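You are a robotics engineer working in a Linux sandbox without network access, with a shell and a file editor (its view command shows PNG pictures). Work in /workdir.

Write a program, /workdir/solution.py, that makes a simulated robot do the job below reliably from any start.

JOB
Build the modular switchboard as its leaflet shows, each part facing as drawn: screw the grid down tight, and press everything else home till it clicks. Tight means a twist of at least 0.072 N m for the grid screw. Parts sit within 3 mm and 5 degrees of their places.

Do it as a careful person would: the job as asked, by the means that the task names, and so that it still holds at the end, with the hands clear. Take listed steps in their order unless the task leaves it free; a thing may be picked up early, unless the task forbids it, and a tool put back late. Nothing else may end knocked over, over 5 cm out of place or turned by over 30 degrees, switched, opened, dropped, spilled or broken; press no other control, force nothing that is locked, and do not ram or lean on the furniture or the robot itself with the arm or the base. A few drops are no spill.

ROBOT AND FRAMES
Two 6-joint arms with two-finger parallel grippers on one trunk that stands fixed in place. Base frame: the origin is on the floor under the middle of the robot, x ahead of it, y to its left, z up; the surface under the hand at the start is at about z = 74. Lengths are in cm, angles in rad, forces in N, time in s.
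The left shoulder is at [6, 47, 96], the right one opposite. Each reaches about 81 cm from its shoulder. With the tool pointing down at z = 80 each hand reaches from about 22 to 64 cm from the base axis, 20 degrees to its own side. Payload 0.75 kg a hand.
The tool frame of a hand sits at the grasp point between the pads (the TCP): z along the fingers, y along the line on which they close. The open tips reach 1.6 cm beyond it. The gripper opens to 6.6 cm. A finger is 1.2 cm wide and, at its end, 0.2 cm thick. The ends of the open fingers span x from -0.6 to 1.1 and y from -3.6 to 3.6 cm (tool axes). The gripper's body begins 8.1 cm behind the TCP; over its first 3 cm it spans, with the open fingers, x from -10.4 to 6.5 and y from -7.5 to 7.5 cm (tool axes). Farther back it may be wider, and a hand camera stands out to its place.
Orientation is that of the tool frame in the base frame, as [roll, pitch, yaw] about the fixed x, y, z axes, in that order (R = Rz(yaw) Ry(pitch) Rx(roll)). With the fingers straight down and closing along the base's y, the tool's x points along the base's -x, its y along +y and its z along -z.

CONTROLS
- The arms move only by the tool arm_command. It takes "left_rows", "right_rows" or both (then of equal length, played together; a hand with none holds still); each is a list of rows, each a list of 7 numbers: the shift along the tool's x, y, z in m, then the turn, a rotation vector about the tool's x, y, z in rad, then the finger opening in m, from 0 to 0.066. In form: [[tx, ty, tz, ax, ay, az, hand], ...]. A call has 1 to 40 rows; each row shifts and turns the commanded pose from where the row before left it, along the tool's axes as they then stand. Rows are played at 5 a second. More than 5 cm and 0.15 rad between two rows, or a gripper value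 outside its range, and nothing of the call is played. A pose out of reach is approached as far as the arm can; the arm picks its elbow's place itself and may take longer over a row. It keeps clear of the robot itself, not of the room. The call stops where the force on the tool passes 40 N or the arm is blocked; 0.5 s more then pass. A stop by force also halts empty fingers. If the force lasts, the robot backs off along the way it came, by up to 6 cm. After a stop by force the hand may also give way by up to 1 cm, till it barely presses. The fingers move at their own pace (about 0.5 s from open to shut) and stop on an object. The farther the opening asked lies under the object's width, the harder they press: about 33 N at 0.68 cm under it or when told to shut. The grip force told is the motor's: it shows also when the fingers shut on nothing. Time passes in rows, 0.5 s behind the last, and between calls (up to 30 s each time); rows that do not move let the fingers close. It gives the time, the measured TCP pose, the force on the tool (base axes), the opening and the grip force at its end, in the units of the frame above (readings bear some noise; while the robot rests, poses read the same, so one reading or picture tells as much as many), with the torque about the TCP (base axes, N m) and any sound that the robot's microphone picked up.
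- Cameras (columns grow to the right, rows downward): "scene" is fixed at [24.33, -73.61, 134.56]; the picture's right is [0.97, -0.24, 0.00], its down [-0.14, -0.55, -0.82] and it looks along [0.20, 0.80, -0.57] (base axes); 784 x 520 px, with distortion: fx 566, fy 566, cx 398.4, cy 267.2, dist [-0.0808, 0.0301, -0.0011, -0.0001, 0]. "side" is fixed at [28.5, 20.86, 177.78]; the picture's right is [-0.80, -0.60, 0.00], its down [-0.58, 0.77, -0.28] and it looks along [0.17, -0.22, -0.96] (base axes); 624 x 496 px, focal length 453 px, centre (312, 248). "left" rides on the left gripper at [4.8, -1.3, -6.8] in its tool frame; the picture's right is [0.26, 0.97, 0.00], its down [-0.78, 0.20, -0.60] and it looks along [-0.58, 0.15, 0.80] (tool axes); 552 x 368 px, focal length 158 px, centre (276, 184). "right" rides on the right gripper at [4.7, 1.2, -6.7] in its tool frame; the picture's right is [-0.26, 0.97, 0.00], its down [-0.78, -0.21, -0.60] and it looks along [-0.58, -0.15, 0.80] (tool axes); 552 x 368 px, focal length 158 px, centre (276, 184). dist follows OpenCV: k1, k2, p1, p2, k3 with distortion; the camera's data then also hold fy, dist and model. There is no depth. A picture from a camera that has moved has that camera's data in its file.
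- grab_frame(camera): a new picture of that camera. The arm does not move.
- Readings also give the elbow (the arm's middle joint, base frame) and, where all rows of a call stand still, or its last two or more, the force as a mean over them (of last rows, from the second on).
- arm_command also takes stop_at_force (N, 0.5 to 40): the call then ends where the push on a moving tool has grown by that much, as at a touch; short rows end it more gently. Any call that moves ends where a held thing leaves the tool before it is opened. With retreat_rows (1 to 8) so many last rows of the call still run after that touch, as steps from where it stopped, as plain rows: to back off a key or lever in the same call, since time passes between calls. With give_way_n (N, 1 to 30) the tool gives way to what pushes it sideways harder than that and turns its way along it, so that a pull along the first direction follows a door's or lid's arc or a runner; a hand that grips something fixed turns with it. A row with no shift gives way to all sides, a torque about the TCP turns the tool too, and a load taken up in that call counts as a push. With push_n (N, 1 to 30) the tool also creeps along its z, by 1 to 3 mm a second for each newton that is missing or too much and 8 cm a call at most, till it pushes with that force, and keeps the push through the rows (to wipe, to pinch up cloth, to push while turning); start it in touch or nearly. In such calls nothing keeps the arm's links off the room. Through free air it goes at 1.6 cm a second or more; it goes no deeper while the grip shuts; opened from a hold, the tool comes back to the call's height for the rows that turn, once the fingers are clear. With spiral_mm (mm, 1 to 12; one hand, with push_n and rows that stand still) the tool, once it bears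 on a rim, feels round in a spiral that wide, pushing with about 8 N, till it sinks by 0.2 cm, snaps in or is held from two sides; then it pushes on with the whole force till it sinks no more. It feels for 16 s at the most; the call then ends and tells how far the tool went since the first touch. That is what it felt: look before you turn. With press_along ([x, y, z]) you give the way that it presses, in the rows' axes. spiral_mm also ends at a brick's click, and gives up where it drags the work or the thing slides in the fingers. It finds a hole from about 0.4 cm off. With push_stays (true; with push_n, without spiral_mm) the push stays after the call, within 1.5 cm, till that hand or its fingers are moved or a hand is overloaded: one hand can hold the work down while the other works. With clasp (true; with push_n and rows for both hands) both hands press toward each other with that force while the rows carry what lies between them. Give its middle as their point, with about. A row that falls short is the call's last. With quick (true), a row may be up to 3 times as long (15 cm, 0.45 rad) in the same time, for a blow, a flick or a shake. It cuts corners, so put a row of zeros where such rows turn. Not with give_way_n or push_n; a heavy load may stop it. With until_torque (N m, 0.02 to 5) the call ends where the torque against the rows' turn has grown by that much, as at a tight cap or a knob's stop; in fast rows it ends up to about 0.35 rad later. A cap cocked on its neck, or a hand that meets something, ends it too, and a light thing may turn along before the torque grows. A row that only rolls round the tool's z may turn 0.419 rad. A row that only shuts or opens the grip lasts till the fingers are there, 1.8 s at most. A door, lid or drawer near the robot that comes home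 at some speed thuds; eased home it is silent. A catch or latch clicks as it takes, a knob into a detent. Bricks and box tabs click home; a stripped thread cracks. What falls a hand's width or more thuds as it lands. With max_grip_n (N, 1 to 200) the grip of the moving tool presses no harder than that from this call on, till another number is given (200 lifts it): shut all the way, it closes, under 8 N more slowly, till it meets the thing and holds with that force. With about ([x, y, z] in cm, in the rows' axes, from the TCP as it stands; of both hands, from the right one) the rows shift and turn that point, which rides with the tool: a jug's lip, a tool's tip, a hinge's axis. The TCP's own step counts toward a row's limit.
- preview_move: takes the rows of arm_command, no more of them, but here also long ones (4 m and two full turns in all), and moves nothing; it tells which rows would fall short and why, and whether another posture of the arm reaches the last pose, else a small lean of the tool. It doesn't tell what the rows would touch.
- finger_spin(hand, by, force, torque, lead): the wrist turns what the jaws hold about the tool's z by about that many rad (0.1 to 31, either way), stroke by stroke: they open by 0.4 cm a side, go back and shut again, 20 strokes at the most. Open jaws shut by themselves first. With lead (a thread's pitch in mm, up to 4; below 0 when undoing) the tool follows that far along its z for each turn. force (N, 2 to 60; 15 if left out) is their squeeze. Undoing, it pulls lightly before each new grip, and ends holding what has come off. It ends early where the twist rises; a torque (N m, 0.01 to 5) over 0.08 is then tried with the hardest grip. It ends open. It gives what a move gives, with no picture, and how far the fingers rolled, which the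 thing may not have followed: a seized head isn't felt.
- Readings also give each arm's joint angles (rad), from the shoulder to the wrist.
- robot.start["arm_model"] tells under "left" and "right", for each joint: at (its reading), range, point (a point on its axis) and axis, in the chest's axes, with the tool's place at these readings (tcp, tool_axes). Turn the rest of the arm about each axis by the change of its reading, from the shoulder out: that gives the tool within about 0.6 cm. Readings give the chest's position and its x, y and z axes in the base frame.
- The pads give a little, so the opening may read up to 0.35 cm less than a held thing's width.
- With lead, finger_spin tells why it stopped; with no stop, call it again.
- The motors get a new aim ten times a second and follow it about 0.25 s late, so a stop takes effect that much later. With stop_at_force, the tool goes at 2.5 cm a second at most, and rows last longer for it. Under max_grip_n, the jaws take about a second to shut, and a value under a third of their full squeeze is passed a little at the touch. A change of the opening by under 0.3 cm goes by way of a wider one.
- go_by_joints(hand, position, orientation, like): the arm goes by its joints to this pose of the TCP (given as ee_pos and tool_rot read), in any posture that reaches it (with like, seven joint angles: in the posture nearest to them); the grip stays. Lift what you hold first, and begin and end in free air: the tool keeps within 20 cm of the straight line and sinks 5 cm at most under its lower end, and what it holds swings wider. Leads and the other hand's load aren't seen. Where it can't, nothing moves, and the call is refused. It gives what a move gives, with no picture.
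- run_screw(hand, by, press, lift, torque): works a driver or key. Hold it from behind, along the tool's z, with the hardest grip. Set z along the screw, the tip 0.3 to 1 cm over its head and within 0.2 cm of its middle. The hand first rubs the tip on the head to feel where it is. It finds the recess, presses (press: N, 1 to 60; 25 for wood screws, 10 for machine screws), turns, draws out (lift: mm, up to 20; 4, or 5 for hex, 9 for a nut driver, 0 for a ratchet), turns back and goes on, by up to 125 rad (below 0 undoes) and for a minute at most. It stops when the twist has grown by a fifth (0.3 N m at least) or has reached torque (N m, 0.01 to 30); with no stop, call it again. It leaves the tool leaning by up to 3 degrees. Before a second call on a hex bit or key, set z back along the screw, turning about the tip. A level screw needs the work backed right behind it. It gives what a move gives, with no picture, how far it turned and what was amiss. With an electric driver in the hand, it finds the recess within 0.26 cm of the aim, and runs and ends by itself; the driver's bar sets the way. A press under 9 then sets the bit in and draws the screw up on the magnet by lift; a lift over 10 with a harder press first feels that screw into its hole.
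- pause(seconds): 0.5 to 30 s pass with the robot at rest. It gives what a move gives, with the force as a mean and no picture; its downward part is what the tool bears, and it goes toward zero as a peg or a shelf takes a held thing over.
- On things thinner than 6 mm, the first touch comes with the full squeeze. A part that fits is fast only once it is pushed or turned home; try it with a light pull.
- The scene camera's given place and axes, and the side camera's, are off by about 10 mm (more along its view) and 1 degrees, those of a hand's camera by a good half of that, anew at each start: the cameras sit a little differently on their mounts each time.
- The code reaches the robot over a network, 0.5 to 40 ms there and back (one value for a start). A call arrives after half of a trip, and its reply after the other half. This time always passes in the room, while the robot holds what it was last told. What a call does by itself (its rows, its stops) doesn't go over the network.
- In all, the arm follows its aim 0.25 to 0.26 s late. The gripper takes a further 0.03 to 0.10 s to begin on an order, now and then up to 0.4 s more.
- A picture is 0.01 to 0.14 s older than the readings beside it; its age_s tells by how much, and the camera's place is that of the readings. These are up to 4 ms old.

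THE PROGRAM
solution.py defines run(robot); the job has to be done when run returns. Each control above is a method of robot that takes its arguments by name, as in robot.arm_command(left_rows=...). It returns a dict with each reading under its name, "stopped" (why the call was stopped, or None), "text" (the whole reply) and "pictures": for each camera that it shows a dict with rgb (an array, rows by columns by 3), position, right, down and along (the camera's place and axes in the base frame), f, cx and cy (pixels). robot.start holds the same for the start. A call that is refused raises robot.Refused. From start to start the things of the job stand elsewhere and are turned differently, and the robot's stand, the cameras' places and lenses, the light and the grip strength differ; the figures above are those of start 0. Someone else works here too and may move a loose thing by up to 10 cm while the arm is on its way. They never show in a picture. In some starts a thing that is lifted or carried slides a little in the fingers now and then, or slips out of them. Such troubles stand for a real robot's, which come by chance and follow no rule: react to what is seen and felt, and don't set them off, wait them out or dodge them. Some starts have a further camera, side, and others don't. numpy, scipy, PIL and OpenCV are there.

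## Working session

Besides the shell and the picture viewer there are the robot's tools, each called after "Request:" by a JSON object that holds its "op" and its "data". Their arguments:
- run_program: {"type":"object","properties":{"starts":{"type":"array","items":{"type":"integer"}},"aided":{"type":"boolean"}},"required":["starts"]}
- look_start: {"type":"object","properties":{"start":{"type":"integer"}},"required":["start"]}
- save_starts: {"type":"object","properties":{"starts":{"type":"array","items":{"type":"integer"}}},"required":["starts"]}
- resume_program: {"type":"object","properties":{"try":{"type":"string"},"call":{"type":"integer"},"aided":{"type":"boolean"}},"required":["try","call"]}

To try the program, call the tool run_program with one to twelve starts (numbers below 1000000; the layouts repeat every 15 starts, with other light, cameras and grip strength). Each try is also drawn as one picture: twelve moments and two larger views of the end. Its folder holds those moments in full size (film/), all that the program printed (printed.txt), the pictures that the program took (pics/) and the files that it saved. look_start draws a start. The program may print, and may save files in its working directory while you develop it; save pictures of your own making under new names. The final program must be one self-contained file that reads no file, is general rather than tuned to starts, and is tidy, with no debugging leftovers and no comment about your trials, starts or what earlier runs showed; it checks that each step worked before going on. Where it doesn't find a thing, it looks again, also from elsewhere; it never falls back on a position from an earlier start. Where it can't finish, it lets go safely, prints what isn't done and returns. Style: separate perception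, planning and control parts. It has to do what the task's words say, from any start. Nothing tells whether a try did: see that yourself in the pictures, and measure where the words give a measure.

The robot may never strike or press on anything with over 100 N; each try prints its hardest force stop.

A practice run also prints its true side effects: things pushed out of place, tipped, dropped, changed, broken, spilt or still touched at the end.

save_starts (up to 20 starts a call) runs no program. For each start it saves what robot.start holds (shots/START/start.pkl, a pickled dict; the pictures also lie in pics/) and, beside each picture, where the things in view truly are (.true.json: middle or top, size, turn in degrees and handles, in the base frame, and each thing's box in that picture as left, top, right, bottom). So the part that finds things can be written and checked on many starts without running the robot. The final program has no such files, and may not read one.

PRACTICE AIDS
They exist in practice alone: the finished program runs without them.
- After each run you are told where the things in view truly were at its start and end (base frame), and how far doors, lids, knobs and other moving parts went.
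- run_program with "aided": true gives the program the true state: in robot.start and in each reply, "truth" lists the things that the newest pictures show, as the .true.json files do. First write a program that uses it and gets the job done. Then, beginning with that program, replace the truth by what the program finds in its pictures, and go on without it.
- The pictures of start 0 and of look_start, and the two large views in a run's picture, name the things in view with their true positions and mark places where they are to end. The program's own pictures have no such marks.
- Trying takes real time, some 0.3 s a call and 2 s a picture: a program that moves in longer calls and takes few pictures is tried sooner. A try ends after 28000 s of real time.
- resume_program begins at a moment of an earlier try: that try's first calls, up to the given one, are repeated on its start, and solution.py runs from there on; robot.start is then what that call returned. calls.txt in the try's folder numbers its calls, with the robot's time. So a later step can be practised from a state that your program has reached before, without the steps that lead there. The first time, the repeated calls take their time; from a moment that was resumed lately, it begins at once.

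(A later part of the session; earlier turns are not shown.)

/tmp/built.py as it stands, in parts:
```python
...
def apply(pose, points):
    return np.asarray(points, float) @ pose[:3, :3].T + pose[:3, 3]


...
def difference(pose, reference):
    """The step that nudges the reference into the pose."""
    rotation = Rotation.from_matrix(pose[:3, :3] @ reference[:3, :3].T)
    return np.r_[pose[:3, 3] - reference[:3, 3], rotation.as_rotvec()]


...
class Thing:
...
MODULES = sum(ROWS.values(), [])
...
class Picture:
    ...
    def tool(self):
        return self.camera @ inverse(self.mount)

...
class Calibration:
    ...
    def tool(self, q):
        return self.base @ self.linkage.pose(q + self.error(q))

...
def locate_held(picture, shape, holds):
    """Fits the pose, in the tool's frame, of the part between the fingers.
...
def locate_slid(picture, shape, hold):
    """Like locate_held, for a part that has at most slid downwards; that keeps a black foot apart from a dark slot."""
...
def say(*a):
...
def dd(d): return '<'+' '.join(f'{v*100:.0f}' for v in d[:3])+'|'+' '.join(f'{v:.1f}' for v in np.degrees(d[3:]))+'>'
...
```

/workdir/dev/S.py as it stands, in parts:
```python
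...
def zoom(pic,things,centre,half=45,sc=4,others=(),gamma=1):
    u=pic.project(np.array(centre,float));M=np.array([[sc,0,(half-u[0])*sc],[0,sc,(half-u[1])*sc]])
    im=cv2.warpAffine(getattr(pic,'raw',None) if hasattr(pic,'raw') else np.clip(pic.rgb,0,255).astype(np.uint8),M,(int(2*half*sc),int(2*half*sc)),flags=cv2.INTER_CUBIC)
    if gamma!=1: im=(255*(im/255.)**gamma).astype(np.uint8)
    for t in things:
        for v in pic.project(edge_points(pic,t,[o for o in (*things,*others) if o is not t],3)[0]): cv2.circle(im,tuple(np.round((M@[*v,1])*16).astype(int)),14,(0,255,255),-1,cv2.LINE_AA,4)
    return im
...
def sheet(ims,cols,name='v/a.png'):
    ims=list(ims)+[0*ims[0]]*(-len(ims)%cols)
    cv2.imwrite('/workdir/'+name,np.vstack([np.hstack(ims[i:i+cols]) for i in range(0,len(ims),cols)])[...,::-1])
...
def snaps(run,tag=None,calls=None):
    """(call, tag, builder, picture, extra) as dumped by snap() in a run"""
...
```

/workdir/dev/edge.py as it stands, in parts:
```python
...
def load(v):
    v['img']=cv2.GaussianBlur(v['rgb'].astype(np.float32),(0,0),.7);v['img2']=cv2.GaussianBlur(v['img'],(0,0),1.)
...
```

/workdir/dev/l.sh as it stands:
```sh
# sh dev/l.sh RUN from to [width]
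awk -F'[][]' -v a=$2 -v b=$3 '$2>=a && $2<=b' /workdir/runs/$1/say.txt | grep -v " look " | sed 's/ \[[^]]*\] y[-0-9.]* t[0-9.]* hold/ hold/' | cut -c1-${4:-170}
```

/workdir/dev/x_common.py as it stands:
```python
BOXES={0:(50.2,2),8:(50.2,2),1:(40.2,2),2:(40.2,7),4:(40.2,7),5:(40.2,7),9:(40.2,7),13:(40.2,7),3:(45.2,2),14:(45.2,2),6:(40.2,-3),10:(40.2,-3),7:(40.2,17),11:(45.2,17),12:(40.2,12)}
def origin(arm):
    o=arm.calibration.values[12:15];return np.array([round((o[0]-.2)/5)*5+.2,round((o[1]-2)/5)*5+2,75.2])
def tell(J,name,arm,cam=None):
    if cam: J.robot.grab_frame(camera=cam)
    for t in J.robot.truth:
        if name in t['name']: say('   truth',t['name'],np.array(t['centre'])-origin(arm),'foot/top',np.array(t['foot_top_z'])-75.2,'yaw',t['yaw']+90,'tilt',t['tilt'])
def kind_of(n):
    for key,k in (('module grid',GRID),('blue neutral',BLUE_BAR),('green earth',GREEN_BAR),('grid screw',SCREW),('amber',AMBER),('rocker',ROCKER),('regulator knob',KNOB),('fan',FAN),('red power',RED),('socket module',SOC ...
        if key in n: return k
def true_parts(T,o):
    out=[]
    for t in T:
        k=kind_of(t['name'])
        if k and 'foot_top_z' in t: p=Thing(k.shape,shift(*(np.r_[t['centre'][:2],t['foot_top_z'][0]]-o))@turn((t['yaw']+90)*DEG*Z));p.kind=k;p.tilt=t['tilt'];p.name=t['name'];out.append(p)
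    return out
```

```bash
cd /workdir && sed -n 80,140p dev/S.py | grep -n "def " ; sed -n '/^def load_state/,/^def [a-z]*_x/p' dev/S.py | head -40; cat dev/harness.py; cat dev/t40.py
```

```text
1:def all_true(n):
7:def views_of(P,kind,far=18):
17:def survey(n):
24:def closeup(pic,centre,half=3.2,n=200,things=(),others=(),up=Z,gamma=1):
33:def sheet(ims,cols,name='v/a.png'):
36:def label(im,s):
38:def fitted(n):
43:def all_views(kind,far=20,sets=SETS,cache={}):
55:def mosaic(P,z,xs=(-16,22),ys=(-43,42),c=.1):
import pickle as _pk, time as _time, traceback as _tb, json as _json, glob as _glob, os as _os
np.set_printoptions(precision=2,suppress=True,linewidth=220)
_LOG=[];_SAY=[None];OPT={}
def say(*a):
    if a and isinstance(a[0],str) and a[0]=='FAILURE':
        OPT['fails']=OPT.get('fails',99)-1
        if OPT['fails']<0: say('LAST FAILURE',a[1]);raise SystemError('too many failures')
    a=[round(float(x),2) if isinstance(x,(float,np.floating)) else x for x in a]
    s=' '.join(' '.join(map(str,a)).replace('[ ','[').split())
    if _SAY[0] is None: print(f'[{len(_LOG)}]',s)
    elif _SAY[0]:
        with open(_SAY[0],'a') as f: print(f'[{len(_LOG)}]',s,file=f)
def pp(T): return 'None' if T is None else f'{T[:3,3]} y{np.degrees(yaw_of(T)):.1f} t{np.degrees(tilt_of(T)):.1f}'
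def dd(d): return '<'+' '.join(f'{v*100:.0f}' for v in d[:3])+'|'+' '.join(f'{v:.1f}' for v in np.degrees(d[3:]))+'>'
def report(arm,tag,goal=None):
    r=arm.reply
    extra=[l.replace('; the commanded pose is now the measured one','')[:130] for l in r['text'].split('\n') if not l.startswith(('left_','right_','chest','clock','truth','stops so')) and 'joints allow' not in l]
    if _SAY[0] and 'torque grew' not in str(extra): say(tag,'w',arm.width,*extra)
class Recorder:
    def __init__(s,robot): s.robot=robot;s.start=robot.start;s.Refused=robot.Refused;s.f=open('log.pkl','wb');_pk.dump(('start',{},dict(robot.start)),s.f);s.truth=robot.start.get('truth');s.last=robot.start;s.moved=0
    def __getattr__(s,name):
        def call(**kw):
            key=next((k for k in kw if k.endswith('_rows')),None);drop=name=='arm_command' and OPT.get('armed') and len(kw[key])>7
            if drop:
                rows=[list(x) for x in kw[key]];k=int(OPT['dice'].integers(0,len(rows)-2));w=OPT.pop('armed')
                for x in rows[k:]: x[6]=min(w+1.2,6.6)/100
                kw[key]=rows[:k+4]+[[0]*6+[rows[-1][6]]]*3;say('DROP at row',k,'of',len(rows))
            try:
                r=getattr(s.robot,name)(**kw)
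                if drop: r=dict(r,stopped='dev drop')
            except s.robot.Refused as e:
                _LOG.append(name);_pk.dump((name,kw,str(e)),s.f);say('REFUSED',name,str(e)[:150]);raise
            q=dict(r)
            if q.get('pictures'): q['pictures']={k:dict(v,rgb=cv2.imencode('.png',np.asarray(v['rgb'],np.uint8))[1]) for k,v in q['pictures'].items()}
            if r.get('truth'): s.truth=r['truth']
            _LOG.append(name);_pk.dump((name,kw,q),s.f);s.f.flush()
            if name!='grab_frame': s.last=r;s.moved=len(_LOG)
            if s.last['clock']>OPT.get('clock',1e9): raise SystemError('time is up')
            return r
        return call
class _P(_pk.Pickler):
    def persistent_id(s,o):
        if isinstance(o,Recorder): return 'robot'
        if isinstance(o,(Kind,Shape)):
            for k,v in globals().items():
                if v is o: return k
                if isinstance(v,Kind) and v.shape is o: return k+'.shape'
        if isinstance(o,type) and globals().get(o.__name__) is o and o is not Rotation: return o.__name__
    def reducer_override(s,o):
        if type(o) in (Job,Builder,Arm,Linkage,Calibration,Thing,Part,Seat,Fit,Picture): return (object.__new__,(type(o),),o.__dict__)
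        return NotImplemented
class _Q(_P):
    def persistent_id(s,o):
        if isinstance(o,(Fit,Picture)) or any(o is x for x in s.drop): return 'none'
        return _P.persistent_id(s,o)
def snap(tag,J,x=None):
    if not _SAY[0] and 'snapfile' not in OPT: return
    import io;b=io.BytesIO();q=_Q(b);q.drop=[a.calibration.views for a in J.arms]+[a.reply for a in J.arms];q.dump((J,x))
    with open(OPT.get('snapfile','snaps.pkl'),'ab') as f: _pk.dump((J.arms[0].robot.__dict__.get('i',len(_LOG)),tag,b.getvalue()),f)
def keep(tag,x,P,J):
    if _SAY[0]:
        Q=[dict(p.__dict__,rgb=cv2.imencode('.png',np.uint8(np.clip(p.rgb+.5,0,255)))[1],fingers=cv2.imencode('.png',np.uint8(p.fingers))[1]) for p in P]
        with open(f'{tag}{len(_LOG)}.pkl','wb') as f: _P(f).dump((x,Q,J,J.arms[0].robot.truth))
def kept(f):
    x,Q,J,T=load_state(f,None);P=[]
    for q in Q: p=object.__new__(Picture);p.__dict__.update(q,rgb=np.float32(cv2.imdecode(q['rgb'],1)),fingers=cv2.imdecode(q['fingers'],0)>0);P.append(p)
    return x,P,J,T
Linkage.posture=1
def load_state(f,robot):
    u=_pk.Unpickler(open(f,'rb'));u.persistent_load=lambda k:robot if k=='robot' else eval(k);return u.load()
def checkpoint(J):
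    i=J.progress
    if 'n' not in OPT: OPT['n']=start_number(J.arms[0].robot) if isinstance(OPT.get('skip'),dict) else None
    sk=OPT.get('skip',())
    if i in (sk.get(OPT['n'],()) if isinstance(sk,dict) else sk): return False
    say('SEAT',i,J.steps()[i][0],'call',J.arms[0].robot.moved,'t',J.arms[0].robot.last['clock'])
    with open(f'state{i}.pkl','wb') as f: _P(f).dump(J)
    if i>=OPT.get('until',99): raise SystemError('until')
    return True
def screws_truth(J,new=False):
    R=J.arms[0].robot
    if not R.truth or (new and not OPT.get('watch')): return ''
    if new: J.arm.picture();snap('obs',J,J.arms[0].tool@J.arms[0].load.pose)
    return [(t['yaw'],t['centre'][2]) for t in R.truth if t['name']=='grid screw' and t['centre'][2]>78]
def start_number(robot):
    for f in _glob.glob('/workdir/shots/*/pics/*scene.json'):
        if length(np.subtract(_json.load(open(f))['position'],robot.start['pictures']['scene']['position']))<.02: return int(f.split('/')[3])
def restored(robot):
    if robot.start['clock']>1:
        def far(f):
            J=load_state(f,robot);q=[a.q for a in J.arms]
            for a in J.arms: a.read(robot.start)
            return length(np.ravel(q)-np.ravel([a.q for a in J.arms]))
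        f=min(sum((_glob.glob('/workdir/runs/'+g) for g in OPT['state'].split()),[]),key=far);say('from',f,far(f))
        J=load_state(f,robot);J.__class__=Job
        if 'keep_out' not in J.__dict__:
            J.keep_out=[];J.driver_home=shift(15.25,5.8)@DRIVER_LYING;J.loose.append(Part(DRIVER,J.driver_home));n=sum(s.done for s in J.seats);J.progress=n+1+3*(n>5)
        J.__dict__.setdefault('dice',np.random.default_rng(0));J.sounds=collections.Counter()
        for a in J.arms: a.read(robot.start);a.on_reply=J.heed;a.way=a.q[None]
        for s,t in zip(J.seats,leaflet()): s.entry,s.release,s.force,s.pose=t.entry,t.release,t.force,t.pose
        J.lost=[];J.snags=[];J.progress=OPT.get('progress',J.progress)
        return J
_take=Builder.take
def _take_and_drop(J,part,carry):
    _take(J,part,carry);OPT.setdefault('dice',np.random.default_rng(int(abs(J.arms[0].robot.start['left_ee_pos'][0])*1000)+OPT.get('seed',0)))
    if OPT['dice'].random()<OPT.get('drop',0) and part.kind not in OPT.setdefault('dropped',[]): OPT['armed']=J.arm.width;OPT['dropped'].append(part.kind)
Builder.take=_take_and_drop
_run=globals().get('run')
def run(robot):
    _SAY[0]='say.txt';t=_time.time();c=_time.process_time();R=Recorder(robot)
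    try: globals().get('experiment',_run)(R)
    except SystemError as e: say(e)
    except Exception: say(_tb.format_exc());print(_tb.format_exc()[-400:])
    say('END clock',R.last['clock'],'real',_time.time()-t,'cpu',_time.process_time()-c,'MB',__import__('resource').getrusage(0).ru_maxrss//1000)
from dev.S import *
import dev.S as S,re,copy;S._SAY[0]=''
def sets(run):
    L=open(f'runs/{run}/say.txt').read().splitlines();LG=readlog(run)
    try: R=Replayer(LG,0);J=load_state(f'runs/{run}/state6.pkl',R)
    except FileNotFoundError: return
    J.snags=[]
    for k,l in enumerate(L):
        if '] grid <' in l and ' look ' in L[k-1] and ' look ' in L[k-2]:
            ps=[]
            for m in L[k-2:k]:
                i=int(m[1:m.index(']')]);side=m.split()[2];J.arm=J.arms[side=='right']
                for a in J.arms: a.read(LG[i-1][2] if isinstance(LG[i-1][2],dict) else LG[i-2][2])
                R.i=i-1;ps.append(J.look())
            yield i,l,J,ps
            v=re.findall(r'-?[\d.]+',l[l.index('<'):]);J.grid.pose=shift(float(v[0])/100,float(v[1])/100,LEDGE_TOP)@turn(float(v[5])*DEG*Z)
if __name__=='__main__':
  out=[]
  for run in sys.argv[1:]:
    for i,l,J,ps in sets(run): out.append((run,i,l,J.grid.pose.copy(),[p.pose for p in J.built if p.kind is SCREW],[(np.uint8(np.round(p.rgb)),p.focal,p.opening,p.mount,p.camera) for p in ps]))
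  pickle.dump(out,open('/tmp/grids.pkl','wb'));print(len(out))
```

```bash
cd /workdir && sh dev/l.sh 067_start75 1480 1670 200 | grep -v "lower\|confirm"
```

```text
[1480] align 2.62 0.09 <-2 8 -7|0.3 0.2 0.2> box 308 341 hold 87 94 <6 0 -8|0.2 0.3 0.1> 0.22
[1487] align 2.62 0.18 <-17 18 -47|0.4 0.4 0.0> box 282 323 hold 73 94 <-1 0 0|-0.0 -0.1 0.0> 0.21
[1492] align 2.62 0.12 <-8 12 -21|0.4 0.0 -0.1> box 298 330 hold 85 95 <3 -0 -4|0.1 0.1 0.0> 0.22
[1497] align 2.62 0.02 <-2 -0 1|0.0 0.2 -0.1> box 304 342 hold 85 97 <2 -0 -3|0.0 0.0 -0.0> 0.21
[1500] swung <-2 -0 2|-0.0 -0.0 0.0>
[1508] turned -0.72 0.16 [3.51 -0.39 9.02] y-90.0 t64.0 [3.52 -1.2 5.06] y-1.0 t0.2
[1508] FAILURE the white rocker switch has shifted in the fingers
[1516] set down <12 -24 33|-0.2 -0.5 -0.4> [-0.4 -0.7 8. ]
[1518] PLAN white rocker switch [13.4 -36.5 0. ] y-60.0 t0.0 right 14.49 [-10.6 -8. 0. ] y90.0 t0.0 tool [13.59 -36.39 4.16] y30.0 t6.0 [-10.82 -8. 4.16] y180.0 t6.0
[1528] at <-6 -0 -13|0.0 -0.1 0.1> [9.1 1.5 -2.9]
[1531] held 73 74 <6 0 -3|-0.2 -0.2 0.0> w 4.39
[1538] set down <-1 -4 0|-0.1 0.0 -0.1> [-1.2 -2.4 4.9]
[1540] PLAN white rocker switch [-10.6 -8. 0. ] y90.0 t0.0 left 8.48 True tool [-11.1 -8. 4.07] y-0.0 t42.0 [3.37 -0.62 6.62] y-90.3 t42.0
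[1551] at <2 -5 9|0.3 -0.1 -0.2> [1.4 -2.4 -4.1]
[1554] held 65 67 <-12 -2 -7|0.1 -0.2 -0.3> w 4.39
[1557] align 4.2 0.5 <-23 49 -59|6.5 0.0 -0.2> box 309 332 hold 59 68 <31 -0 -17|0.4 6.1 0.3> 0.35
[1560] turned -0.52 0.55 [3.44 -0.34 11.1 ] y-90.2 t58.7 [3.43 -1.19 6.67] y-0.7 t0.4
[1560] FAILURE the white rocker switch has shifted in the fingers
[1568] set down <28 -0 22|-0.3 -0.4 0.3> [-4.2 1.3 6.3]
[1570] PLAN white rocker switch [-9.1 24.75 1.11] y180.0 t90.0 left 20.4 [-9.1 25. 0. ] y-60.0 t0.0 tool [-9.1 28.82 1.61] y90.0 t48.0 [-8.66 25.25 4.07] y-150.0 t42.0
[1578] at <-2 2 -6|0.2 0.2 0.0> [-0.3 0.6 -4.2]
[1581] held 48 66 <-0 -1 -2|0.4 0.1 -0.0> w 4.39
[1589] set down <7 -6 -12|-0.0 -0.1 -0.1> [8. -2.1 -3. ]
[1591] PLAN white rocker switch [-9.1 25. 0. ] y-60.0 t0.0 left 8.11 True tool [-8.66 25.25 4.07] y-150.0 t42.0 [3.37 -0.62 6.62] y-90.3 t42.0
[1599] at <-4 -2 4|0.2 0.2 0.0> [0.5 -0.4 -2.6]
[1602] held 57 68 <-1 2 2|-0.2 -0.6 0.2> w 4.39
[1605] align 4.2 0.3 <-14 30 -9|5.8 -0.4 -0.1> box 305 336 hold 63 68 <31 0 -12|0.2 5.7 0.4> 0.2
[1607] align 4.2 0.62 <12 61 -26|10.8 -0.3 0.2> box 301 324 hold 81 93 <44 3 -25|-0.2 10.5 0.1> 0.4
[1610] align 4.2 0.09 <8 3 11|-0.2 0.0 0.4> box 286 308 hold 77 93 <2 0 -4|-0.1 0.0 -0.0> 0.39
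[1611] align 2.62 0.42 <7 2 169|-0.3 -0.1 0.3> box 285 306 hold 78 93 <1 0 -2|0.0 -0.0 -0.0> 0.39
[1613] turned -0.82 0.54 [3.46 -0.14 9.36] y-89.0 t66.7 [3.45 -1.22 5.06] y-0.9 t0.2
[1613] FAILURE the white rocker switch has shifted in the fingers
[1622] set down <21 0 23|-0.3 -0.3 0.3> [-6. 2. 9.]
[1624] PLAN white rocker switch [-9.1 24.75 1.11] y180.0 t90.0 left 20.4 [-9.1 25. 0. ] y-60.0 t0.0 tool [-9.1 28.82 1.61] y90.0 t48.0 [-8.66 25.25 4.07] y-150.0 t42.0
[1627] lost white rocker switch [-9.1 24.75 1.11] y180.0 t90.0
[1627] FAILURE the white rocker switch is not where it was
[1646] identify white rocker switch [-8.88 25.69 1.03] y179.6 t88.5 [(0.93, '[-8.9 25.74 1.01] y179.3 t85.7'), (0.96, '[-8.9 25.75 0.99] y-0.7 t85.2')]
[1646] found white rocker switch [-8.9 25.74 1.01] y179.3 t85.7 0.0
[1646] PLAN white rocker switch [-8.9 25.74 1.01] y179.3 t85.7 left 19.6 [-9.1 25. 0. ] y-60.0 t0.0 tool [-8.86 29.81 1.71] y88.8 t49.7 [-8.76 25.19 4.11] y-150.0 t36.0
[1654] at <-1 -6 -3|-0.0 0.1 -0.1> [-3.8 -0.5 2.5]
[1657] held 50 68 <4 3 -8|-0.7 0.9 0.4> w 4.45
[1665] set down <9 -4 -4|-0.0 -0.2 0.0> [-3.2 1.1 2.4]
[1670] PLAN white rocker switch [-9.15 24.83 -0. ] y-58.6 t0.3 left 8.14 True tool [-8.69 25.09 4.06] y-148.5 t42.3 [3.37 -0.62 6.62] y-90.3 t42.0
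```

```bash
cd /workdir && grep -n "def snaps" -A22 dev/*.py | head -50; grep -n "class Replayer" -A16 dev/*.py | head -30; ls -t /tmp/*.py dev/*.py | head -5; cat /tmp/a.py | head -50; nproc
```

```text
dev/S.py:163:def snaps(run,tag=None,calls=None):
dev/S.py-164-    """(call, tag, builder, picture, extra) as dumped by snap() in a run"""
dev/S.py-165-    LG=readlog(run);f=open(f'/workdir/runs/{run}/snaps.pkl','rb')
dev/S.py-166-    while True:
dev/S.py-167-        try: i,t,blob=pickle.load(f)
dev/S.py-168-        except EOFError: return
dev/S.py-169-        if (tag and t!=tag) or (calls is not None and i not in calls): continue
dev/S.py-170-        R=Replayer(LG,i-1);u=pickle.Unpickler(io.BytesIO(blob));u.persistent_load=lambda k:R if k=='robot' else None if k=='none' else eval(k);J,x=u.load()
dev/S.py-171-        p=J.arm.picture();p.raw=LG[i][2]['pictures'][J.arm.side]['rgb'];p.truth=R.truth;p.origin=origin(J.arm);R.i-=1
dev/S.py-172-        yield i,t,J,p,x
dev/S.py-173-def helds(kind=None):
dev/S.py-174-    for d in pickle.load(open('/workdir/dev/held.pkl','rb')):
dev/S.py-175-        if kind is None or d['kind']==kind.name:
dev/S.py-176-            raw=cv2.imdecode(d['png'],1);p=Picture(dict(rgb=raw,f=d['f'],cx=276,cy=184),None,d['w'],d['mount'],d['camera']);p.raw=raw
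dev/S.py-177-            p.__dict__.update({k:d[k] for k in('run','call','holds','pose','purchase','side','true')});p.kind={'screwdriver':DRIVER,'socket':SOCKET}.get(d['kind']) or kind_of(d['kind']);yield p
dev/S.py-178-def cal_pictures(LG,side):
dev/S.py-179-    """arm (with mount learnt) and the list of (reply, grab reply) of its pictures from find_box on"""
dev/S.py-180-    a=Arm(Stub(LG[0][2]),side,set());L=[];last=None
dev/S.py-181-    for n,kw,r in LG[1:]:
dev/S.py-182-        if isinstance(r,str): continue
dev/S.py-183-        if n!='grab_frame': last=r
dev/S.py-184-        elif kw['camera']==side:
dev/S.py-185-            r=copy.deepcopy(r)
dev/S.py:149:class Replayer(Recorder):
dev/S.py-150-    class Refused(Exception): pass
dev/S.py-151-    def __init__(s,LG,i): s.LG,s.i=LG,i;s.start=LG[0][2];s.truth=None;s.moved=0;s.last=LG[i][2]
dev/S.py-152-    def __getattr__(s,name):
dev/S.py-153-        def call(**kw):
dev/S.py-154-            s.i+=1
dev/S.py-155-            if s.i>=len(s.LG) or s.LG[s.i][0]!=name: raise Done(s.i)
dev/S.py-156-            r=s.LG[s.i][2]
dev/S.py-157-            if isinstance(r,str): raise s.Refused(r)
dev/S.py-158-            if r.get('truth'): s.truth=r['truth']
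dev/S.py-159-            return r
dev/S.py-160-        return call
dev/S.py-161-def seat_calls(run):
dev/S.py-162-    return {int(l.split()[2]):int(l[1:l.index(']')]) for l in open(f'/workdir/runs/{run}/say.txt') if ' SEAT ' in l}
dev/S.py-163-def snaps(run,tag=None,calls=None):
dev/S.py-164-    """(call, tag, builder, picture, extra) as dumped by snap() in a run"""
dev/S.py-165-    LG=readlog(run);f=open(f'/workdir/runs/{run}/snaps.pkl','rb')
/tmp/built.py
/tmp/a.py
dev/t40.py
dev/harness.py
/tmp/cmp.py
from dev.S import *
import dev.S as S,re;S._SAY[0]=''
for f in sorted(glob.glob('runs/0[56]*/say.txt')):
    run=f.split('/')[1]
    L=[l for l in open(f) if 'identify grid screw' in l]
    M=[]
    for l in L:
        parts=re.findall(r"\((?:np.float32\()?([\d.]+)\)?, '\[([^\]]*)\] y([-\d.]+) t([\d.]+)'\)|\(([\d.]+), None\)",l)
        for k,p in enumerate(parts):
            if p[0] and float(p[0])>(0.5,0.72)[k]: M.append((int(l[1:l.index(']')]),k,float(p[0]),np.array(p[1].split(),float),float(p[3])))
    if not M: continue
    LG=readlog(run);st=sorted(glob.glob(f'runs/{run}/state*.pkl'))
    try: J=load_state([s for s in st if 'state0' not in s][0],None);o=origin(J.arms[1])
    except Exception as e: continue
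    for i,k,m,p,t in M:
        T=[t for j in range(i-8,i+1) if isinstance(LG[j][2],dict) for t in LG[j][2].get('truth') or [] if t['name']=='grid screw']
        d=min([length((np.array(x['centre'])-o-p)[:2]) for x in T],default=99)
        print(run,i,'rec' if k==0 else 'match',m,p,t,f'{d:.1f}')
2
```

```bash
cd /workdir && cat > /tmp/a.py <<'E'
from dev.S import *
import dev.S as S,re;S._SAY[0]=''
print([ (k.name,round(k.shape.radius,1)) for k in set(MODULES)])
for run in sys.argv[1:]:
    L=[(int(l[1:l.index(']')]),l[l.index(']')+2:].strip()) for l in open(f'runs/{run}/say.txt') if l[0]=='[']
    helds={i for i,l in L if l.startswith('held')}
    ends={}
    for k,(i,l) in enumerate(L):
        if l.startswith('align') and L[k+1][1].startswith(('lower','turned')):
            j=k+1
            while L[j][1].startswith(('lower','swung','!')): j+=1
            ends[i]=L[j][1].split()[0]
    aligns={i for i,l in L if l.startswith('align')}
    hold=None;out=''
    for i,t,J,p,x in snaps(run,'hold',helds|aligns):
        a=J.arm
        if a.load.kind not in MODULES: continue
        if i in helds:
            if out and '<' in out: print(out)
            hold=locate_held(p,a.load.shape,a.holds)[0].pose;out=f'{run[-2:]} {i} {a.load.kind.name[:9]}';continue
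        fs,hold=locate_slid(p,a.load.shape,hold)
        if i in ends:
            ff=locate_held(p,a.load.shape,a.holds)[0]
            d=difference(a.tool@ff.pose,a.tool@fs.pose)
            out+=f' {ends[i][:4]}{dd(d)}{ff.share:.2f}/{fs.share:.2f}'
    print(out)
E
(python3 - 067_start75 067_start77 067_start78 067_start79 067_start82 < /tmp/a.py > /tmp/o1 2>&1 &  python3 - 067_start83 067_start85 067_start86 067_start87 067_start88 067_start89 < /tmp/a.py > /tmp/o2 2>&1; wait); cat /tmp/o1 /tmp/o2 | cut -c1-260
```

```text
[('socket', np.float64(4.7)), ('amber indicator', np.float64(4.3)), ('fan regulator', np.float64(4.7)), ('grey bell push', np.float64(4.4)), ('cream blank', np.float64(4.3)), ('white rocker switch', np.float64(4.4)), ('red power switch', np.float64(4.4))]
75 1281 amber ind push<-1 0 -1|0.3 0.3 -0.4>0.88/0.94
75 1336 white roc push<-2 1 -1|0.5 0.3 -0.6>0.79/0.81
75 1394 white roc alig<-1 5 1|0.1 0.4 -0.2>0.86/0.86 push<-2 3 2|-0.2 0.5 -0.4>0.85/0.86
75 1462 white roc alig<1 88 -41|15.4 -0.1 -0.9>0.93/0.63 turn<1 96 -41|15.4 -0.1 -1.0>0.88/0.66
75 1554 white roc turn<-0 34 -11|6.1 0.0 -0.5>0.87/0.90
75 1602 white roc turn<3 78 -45|16.1 -0.5 -0.4>0.84/0.79
75 1681 white roc push<-2 18 -8|3.3 0.2 -1.3>0.85/0.69
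75 1708 fan regul alig<-1 -1 -1|-0.3 0.2 0.1>0.80/0.80 push<-1 -1 -1|-0.2 0.1 0.1>0.80/0.82
75 1742 red power push<-1 -5 5|0.6 0.4 0.1>0.88/0.93
75 1768 socket push<0 1 0|0.2 0.0 -0.1>0.83/0.81
75 1806 cream bla push<-1 -2 -1|-0.5 0.3 0.0>0.96/0.97
75 1871 white roc push<1 -0 -1|-0.1 -0.2 -0.3>0.93/0.90
75 1907 grey bell push<-4 -0 2|0.4 0.9 0.2>0.99/0.96
77 1062 amber ind alig<1 -1 -0|-0.3 -0.2 -0.2>0.97/0.99 push<1 -1 -0|-0.2 -0.3 -0.3>0.99/0.99
77 1104 white roc push<-0 0 -1|-0.0 -0.2 -0.2>0.92/0.91
77 1149 white roc alig<-2 -6 2|-0.3 0.4 1.0>0.83/0.92 alig<-2 -2 2|0.2 0.5 0.9>0.94/0.94 alig<-3 -2 3|0.3 0.6 1.0>0.91/0.94 push<-3 -2 3|0.3 0.6 1.1>0.92/0.98
77 1227 white roc alig<0 -4 -1|-1.0 -0.0 0.0>0.86/0.83 alig<1 3 -1|0.5 -0.1 -0.1>0.91/0.90 alig<1 0 -1|-0.2 -0.3 -0.1>0.90/0.94 alig<2 2 -2|-0.1 -0.3 -0.3>0.81/0.90 alig<1 -4 -1|-0.9 -0.2 -0.0>0.84/0.88 push<2 1 -2|-0.1 -0.3 -0.4>0.91/0.93
77 1323 fan regul alig<-5 0 -5|0.6 1.0 -0.3>0.96/0.90 alig<-6 0 -5|0.5 1.1 -0.3>0.92/0.89 alig<-6 0 -5|0.7 1.1 -0.4>0.91/0.87 alig<-5 1 -3|0.5 1.0 -0.3>0.96/0.92 alig<-5 -1 -4|0.3 1.0 -0.3>0.91/0.92 push<-4 -1 -3|0.2 0.8 -0.2>0.91/0.89
77 1411 red power alig<-2 -4 3|0.2 0.5 0.4>0.83/0.94 push<-3 -4 3|0.3 0.6 0.7>0.88/0.94
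77 1476 socket push<-2 -3 2|-0.2 0.5 0.2>0.83/0.82
77 1511 cream bla push<-1 -3 0|-0.5 0.2 0.1>1.00/0.99
77 1539 white roc push<-0 -1 0|-0.1 0.1 0.0>0.94/0.93
77 1571 grey bell push<2 -10 -3|-2.0 -0.6 -0.3>0.90/0.89
78 1009 amber ind push<-1 0 -2|0.9 0.4 -0.5>0.94/0.95
78 1050 white roc alig<-1 -4 2|0.1 0.2 0.4>0.95/0.97 push<-1 -4 2|0.1 0.2 0.4>0.96/0.99
78 1104 white roc push<-0 1 2|0.6 0.0 0.2>0.89/0.93
78 1133 white roc push<-1 -1 1|-0.1 0.2 0.2>0.88/0.92
78 1165 fan regul push<1 -2 0|-0.3 -0.1 -0.1>0.83/0.83
78 1192 red power offs<-2 -3 4|0.5 0.2 0.2>0.79/0.82
78 1229 socket push<-0 -1 1|-0.1 0.1 0.1>0.84/0.84
78 1268 cream bla push<-1 -5 -0|-0.9 0.3 -0.2>0.97/0.95
78 1331 white roc push<-0 -2 -0|-0.4 0.1 0.1>0.93/0.93
78 1360 grey bell alig<-1 1 2|-0.1 0.3 -0.1>0.82/0.82 alig<-1 5 2|0.7 0.2 -0.0>0.78/0.77 push<1 1 3|-0.3 -0.1 -0.0>0.77/0.78
79 926 amber ind push<2 -1 0|-0.1 -0.4 -0.2>0.99/0.97
79 963 white roc push<-5 12 1|1.8 0.9 -0.4>0.93/0.83
79 993 white roc push<-2 7 0|0.9 0.4 -0.6>0.89/0.90
79 1024 white roc alig<-3 -3 3|0.5 0.3 0.4>0.86/0.80 push<-2 -3 4|0.6 0.2 0.4>0.81/0.77
79 1065 fan regul push<-1 -4 1|-0.5 0.1 0.2>0.86/0.86
79 1098 red power alig<-2 5 -1|0.4 0.2 0.8>0.82/0.76 alig<-3 7 -2|0.6 0.4 0.9>0.83/0.76 alig<-2 6 -1|0.4 0.3 0.9>0.92/0.86 alig<-3 1 1|-0.1 0.4 1.1>0.95/0.90 push<-4 5 -0|0.6 0.6 1.0>0.90/0.85
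79 1169 socket push<-3 -6 5|-0.1 0.3 0.4>0.79/0.78
79 1199 cream bla push<-1 0 2|0.4 0.4 -0.0>0.93/0.89
79 1235 white roc push<-4 -5 4|-0.4 0.7 0.5>0.87/0.94
79 1267 grey bell push<-2 -3 -1|-0.7 0.4 0.2>0.88/0.91
82 1024 amber ind push<-1 2 0|0.4 0.2 -0.3>1.00/1.00
82 1060 white roc push<-1 -5 -1|-0.8 0.3 -0.2>0.92/0.93
82 1086 white roc push<-2 12 -1|1.3 0.2 -0.7>0.83/0.84
82 1144 white roc push<-1 -6 3|-1.8 0.3 -0.5>0.89/0.77
82 1206 fan regul push<2 -1 1|-0.1 -0.3 -0.1>0.96/0.95
82 1236 red power push<-2 3 1|0.5 0.5 -0.4>0.99/0.97
82 1293 socket push<3 -1 -0|-0.2 -0.5 -0.2>0.89/0.90
82 1350 cream bla push<0 -7 -0|-1.1 -0.1 -0.3>0.93/0.85
82 1390 white roc push<-0 -2 4|0.8 -0.0 0.3>1.00/0.97
82 1426 grey bell push<-1 -1 1|0.2 0.4 0.6>0.93/0.92
[('fan regulator', np.float64(4.7)), ('socket', np.float64(4.7)), ('amber indicator', np.float64(4.3)), ('grey bell push', np.float64(4.4)), ('cream blank', np.float64(4.3)), ('white rocker switch', np.float64(4.4)), ('red power switch', np.float64(4.4))]
83 1468 amber ind alig<-30 -2 -5|-0.4 3.9 1.4>0.79/0.82 alig<-32 3 -5|0.3 4.1 2.0>0.79/0.78 alig<-34 4 -5|0.6 4.2 2.1>0.85/0.83 alig<-32 4 -5|0.8 4.2 2.1>0.79/0.79 alig<-32 6 -6|0.9 4.1 2.2>0.83/0.87 alig<-31 4 -6|0.6 4.1 2.2>0.83/0.86 alig<-32 6 -6|0.9 4.1 2.
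83 1652 amber ind alig<-2 2 1|0.1 0.5 -0.6>0.99/0.97 alig<-2 2 1|0.1 0.5 -0.6>0.96/0.97 alig<-2 2 1|0.1 0.6 -0.6>0.95/0.96 alig<-2 1 1|0.1 0.6 -0.6>1.00/0.99 alig<-2 1 0|0.1 0.5 -0.5>1.00/1.00 alig<-3 1 1|0.0 0.7 -0.5>0.97/0.95 alig<-2 1 0|0.0 0.5 -0.6>0.97/0.
83 1783 white roc push<-0 9 -3|1.6 0.1 0.2>0.90/0.81
83 1844 white roc push<1 -6 3|0.1 -0.2 -0.3>0.99/0.94
83 1908 white roc alig<-0 -3 4|0.6 0.0 0.2>0.93/0.94 push<-1 -6 6|0.7 0.2 0.5>0.88/0.87
83 1971 fan regul offs<-10 -4 8|0.8 1.6 1.1>0.78/0.81
83 2007 red power push<-0 -10 5|-0.1 -0.2 0.5>0.84/0.83
83 2062 socket alig<-6 -6 3|-1.6 0.9 0.5>0.72/0.73 push<-6 -8 3|-1.8 1.0 0.1>0.74/0.74
83 2118 cream bla push<-6 -5 1|-0.8 1.2 0.7>0.87/0.90
83 2155 white roc alig<2 -2 -1|-0.4 -0.4 -0.7>0.87/0.87 push<4 -3 2|-0.6 -0.7 -0.6>0.77/0.81
83 2198 grey bell
85 1049 amber ind push<-3 -1 -1|-0.3 0.6 0.2>0.95/0.94
85 1079 white roc alig<-4 -4 3|-0.2 0.4 0.5>0.73/0.77 push<-1 -3 2|-0.1 0.2 0.4>0.86/0.89
85 1124 white roc alig<-14 -34 10|-5.2 2.0 1.2>0.93/0.93 alig<-13 -56 19|-7.2 1.9 1.6>0.87/0.87 alig<-16 -51 17|-6.3 2.2 1.7>0.85/0.87 alig<-15 -62 19|-7.7 2.0 1.9>0.83/0.87 alig<-14 -60 19|-7.5 1.9 1.8>0.82/0.89 alig<-13 -69 21|-8.7 1.9 2.0>0.82/0.80 alig<-14
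85 1421 white roc push<-1 -1 3|0.2 0.2 0.2>0.93/0.90
85 1512 white roc alig<-2 -2 3|-0.0 0.2 0.1>0.93/0.92 push<-2 -3 3|-0.3 0.3 0.1>0.86/0.88
85 1543 fan regul offs<4 4 3|0.5 -0.7 0.0>0.97/0.97
85 1577 red power push<-1 6 -2|1.0 0.4 1.0>0.88/0.82
85 1611 socket push<3 3 2|0.4 -0.5 0.1>0.81/0.79
85 1645 cream bla push<1 1 -0|0.3 -0.3 0.2>0.88/0.85
85 1671 white roc push<-3 -2 -4|0.1 0.3 -0.0>0.89/0.91
85 1704 grey bell push<1 6 2|0.9 -0.2 0.7>0.88/0.93
86 1199 amber ind push<-1 5 2|0.7 -0.0 -0.1>0.90/0.90
86 1241 white roc push<0 -2 3|-0.0 -0.1 0.0>0.97/0.97
86 1300 white roc push<-0 -2 -2|-0.7 -0.0 -0.1>0.97/0.97
86 1336 white roc push<-0 -1 0|-0.1 0.0 -0.1>0.99/0.97
86 1387 fan regul push<-2 -0 -1|-0.1 0.3 0.1>0.97/0.97
86 1421 red power push<-3 -0 1|-0.2 0.6 0.0>0.89/0.92
86 1453 socket push<-2 4 2|0.4 0.2 -0.4>0.91/0.85
86 1513 cream bla push<-0 -8 1|-1.8 0.1 -0.3>0.95/0.83
86 1578 white roc alig<0 -9 3|-2.1 -0.0 -0.1>0.96/0.79 push<1 -8 3|-2.1 -0.1 -0.0>0.96/0.81
86 1615 grey bell push<-3 -6 4|0.3 0.4 1.1>0.90/0.88
87 1075 amber ind push<4 -1 1|-0.1 -0.6 -0.3>0.96/0.96
87 1116 white roc push<-3 -6 -2|-0.9 0.7 -0.3>0.89/0.87
87 1143 white roc push<-1 10 1|0.9 0.2 -0.4>0.88/0.86
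87 1181 white roc alig<-1 -3 2|0.1 0.1 0.5>0.97/0.98 alig<-1 1 4|1.1 0.2 0.8>0.98/0.98 push<-1 -0 4|1.1 0.3 0.8>0.94/0.95
87 1308 fan regul push<-0 2 -1|0.1 -0.0 0.1>0.87/0.86
87 1354 red power push<1 -5 1|-0.8 -0.2 0.7>0.88/0.91
87 1391 socket push<4 -4 7|0.4 -0.5 -0.5>0.86/0.80
87 1442 cream bla push<-1 3 -3|1.2 0.3 -0.0>0.93/0.82
87 1486 white roc push<-1 -0 -0|-0.1 0.3 -0.1>0.92/0.94
87 1536 grey bell push<-4 6 -1|1.4 0.9 -0.6>0.85/0.75
88 1174 amber ind push<1 -3 -2|0.1 -0.1 0.1>0.85/0.93
88 1199 white roc push<1 -10 -3|-1.5 -0.1 -0.3>0.93/0.82
88 1234 white roc turn<-0 -1 -3|0.3 0.2 -0.1>1.00/1.00
88 1264 white roc
89 1057 amber ind push<0 2 -1|1.0 0.1 -0.4>1.00/0.95
89 1109 white roc push<1 2 -3|1.3 -0.1 -0.1>0.97/0.92
89 1147 white roc push<-1 -8 0|-1.1 0.1 0.3>0.86/0.72
89 1220 white roc push<-0 -1 0|-0.1 0.0 0.0>0.87/0.88
89 1252 fan regul push<1 -2 0|-0.3 -0.1 -0.0>0.87/0.84
89 1279 red power push<-1 -4 4|0.2 -0.2 0.7>0.87/0.87
89 1310 socket alig<-0 -2 0|-0.2 0.1 0.0>0.86/0.85 push<-1 -2 1|-0.2 0.2 0.1>0.86/0.85
89 1353 cream bla push<-1 -3 -0|-0.6 0.1 -0.1>1.00/1.00
89 1456 white roc push<0 -2 0|-0.4 -0.1 -0.1>0.95/0.96
89 1492 grey bell push<0 -1 2|-0.4 -0.1 -0.4>0.92/0.91
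```

```bash
cd /workdir && cat > /tmp/a.py <<'E'
from dev.S import *
import dev.S as S,re;S._SAY[0]=''
ims=[]
for run,h,cs in (('067_start75',1462,(1480,)),('067_start75',1602,(1611,)),('067_start85',1124,None),('067_start86',1578,None)):
    L=[(int(l[1:l.index(']')]),l[l.index(']')+2:].strip()) for l in open(f'runs/{run}/say.txt') if l[0]=='[']
    al=[i for k,(i,l) in enumerate(L) if l.startswith('align') and L[k+1][1].startswith(('lower','turned')) and i>h]
    c=cs[0] if cs else al[0]
    for i,t,J,p,x in snaps(run,'hold',{h,c}):
        a=J.arm
        if i==h:
            hold=locate_held(p,a.load.shape,a.holds)[0].pose
            ims.append(zoom(p,[Thing(a.load.shape,p.tool@hold)],apply(p.tool@hold,[0,0,2.5]),60,3,gamma=.6));continue
        fs,_=locate_slid(p,a.load.shape,hold);ff=locate_held(p,a.load.shape,a.holds)[0]
        for f in fs,ff: ims.append(zoom(p,[Thing(a.load.shape,p.tool@f.pose)],apply(p.tool@hold,[0,0,2.5]),60,3,gamma=.6))
        print(run,i,fs.score,ff.score,dd(difference(fs.pose,hold)))
sheet(ims,3)
E
python3 - < /tmp/a.py
```

```text
067_start75 1480 0.43453671228303753 0.6333534851072338 <-2 0 -2|0.0 0.0 -0.0>
067_start75 1611 0.5938742983535934 0.5686662544752562 <-0 0 -0|-0.0 0.0 0.0>
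067_start85 1138 0.5159151372266377 0.5755808502869779 <1 -0 0|0.0 -0.0 0.0>
067_start86 1588 0.506055160898062 0.6104993203854997 <1 -0 0|0.0 -0.0 0.0>
```

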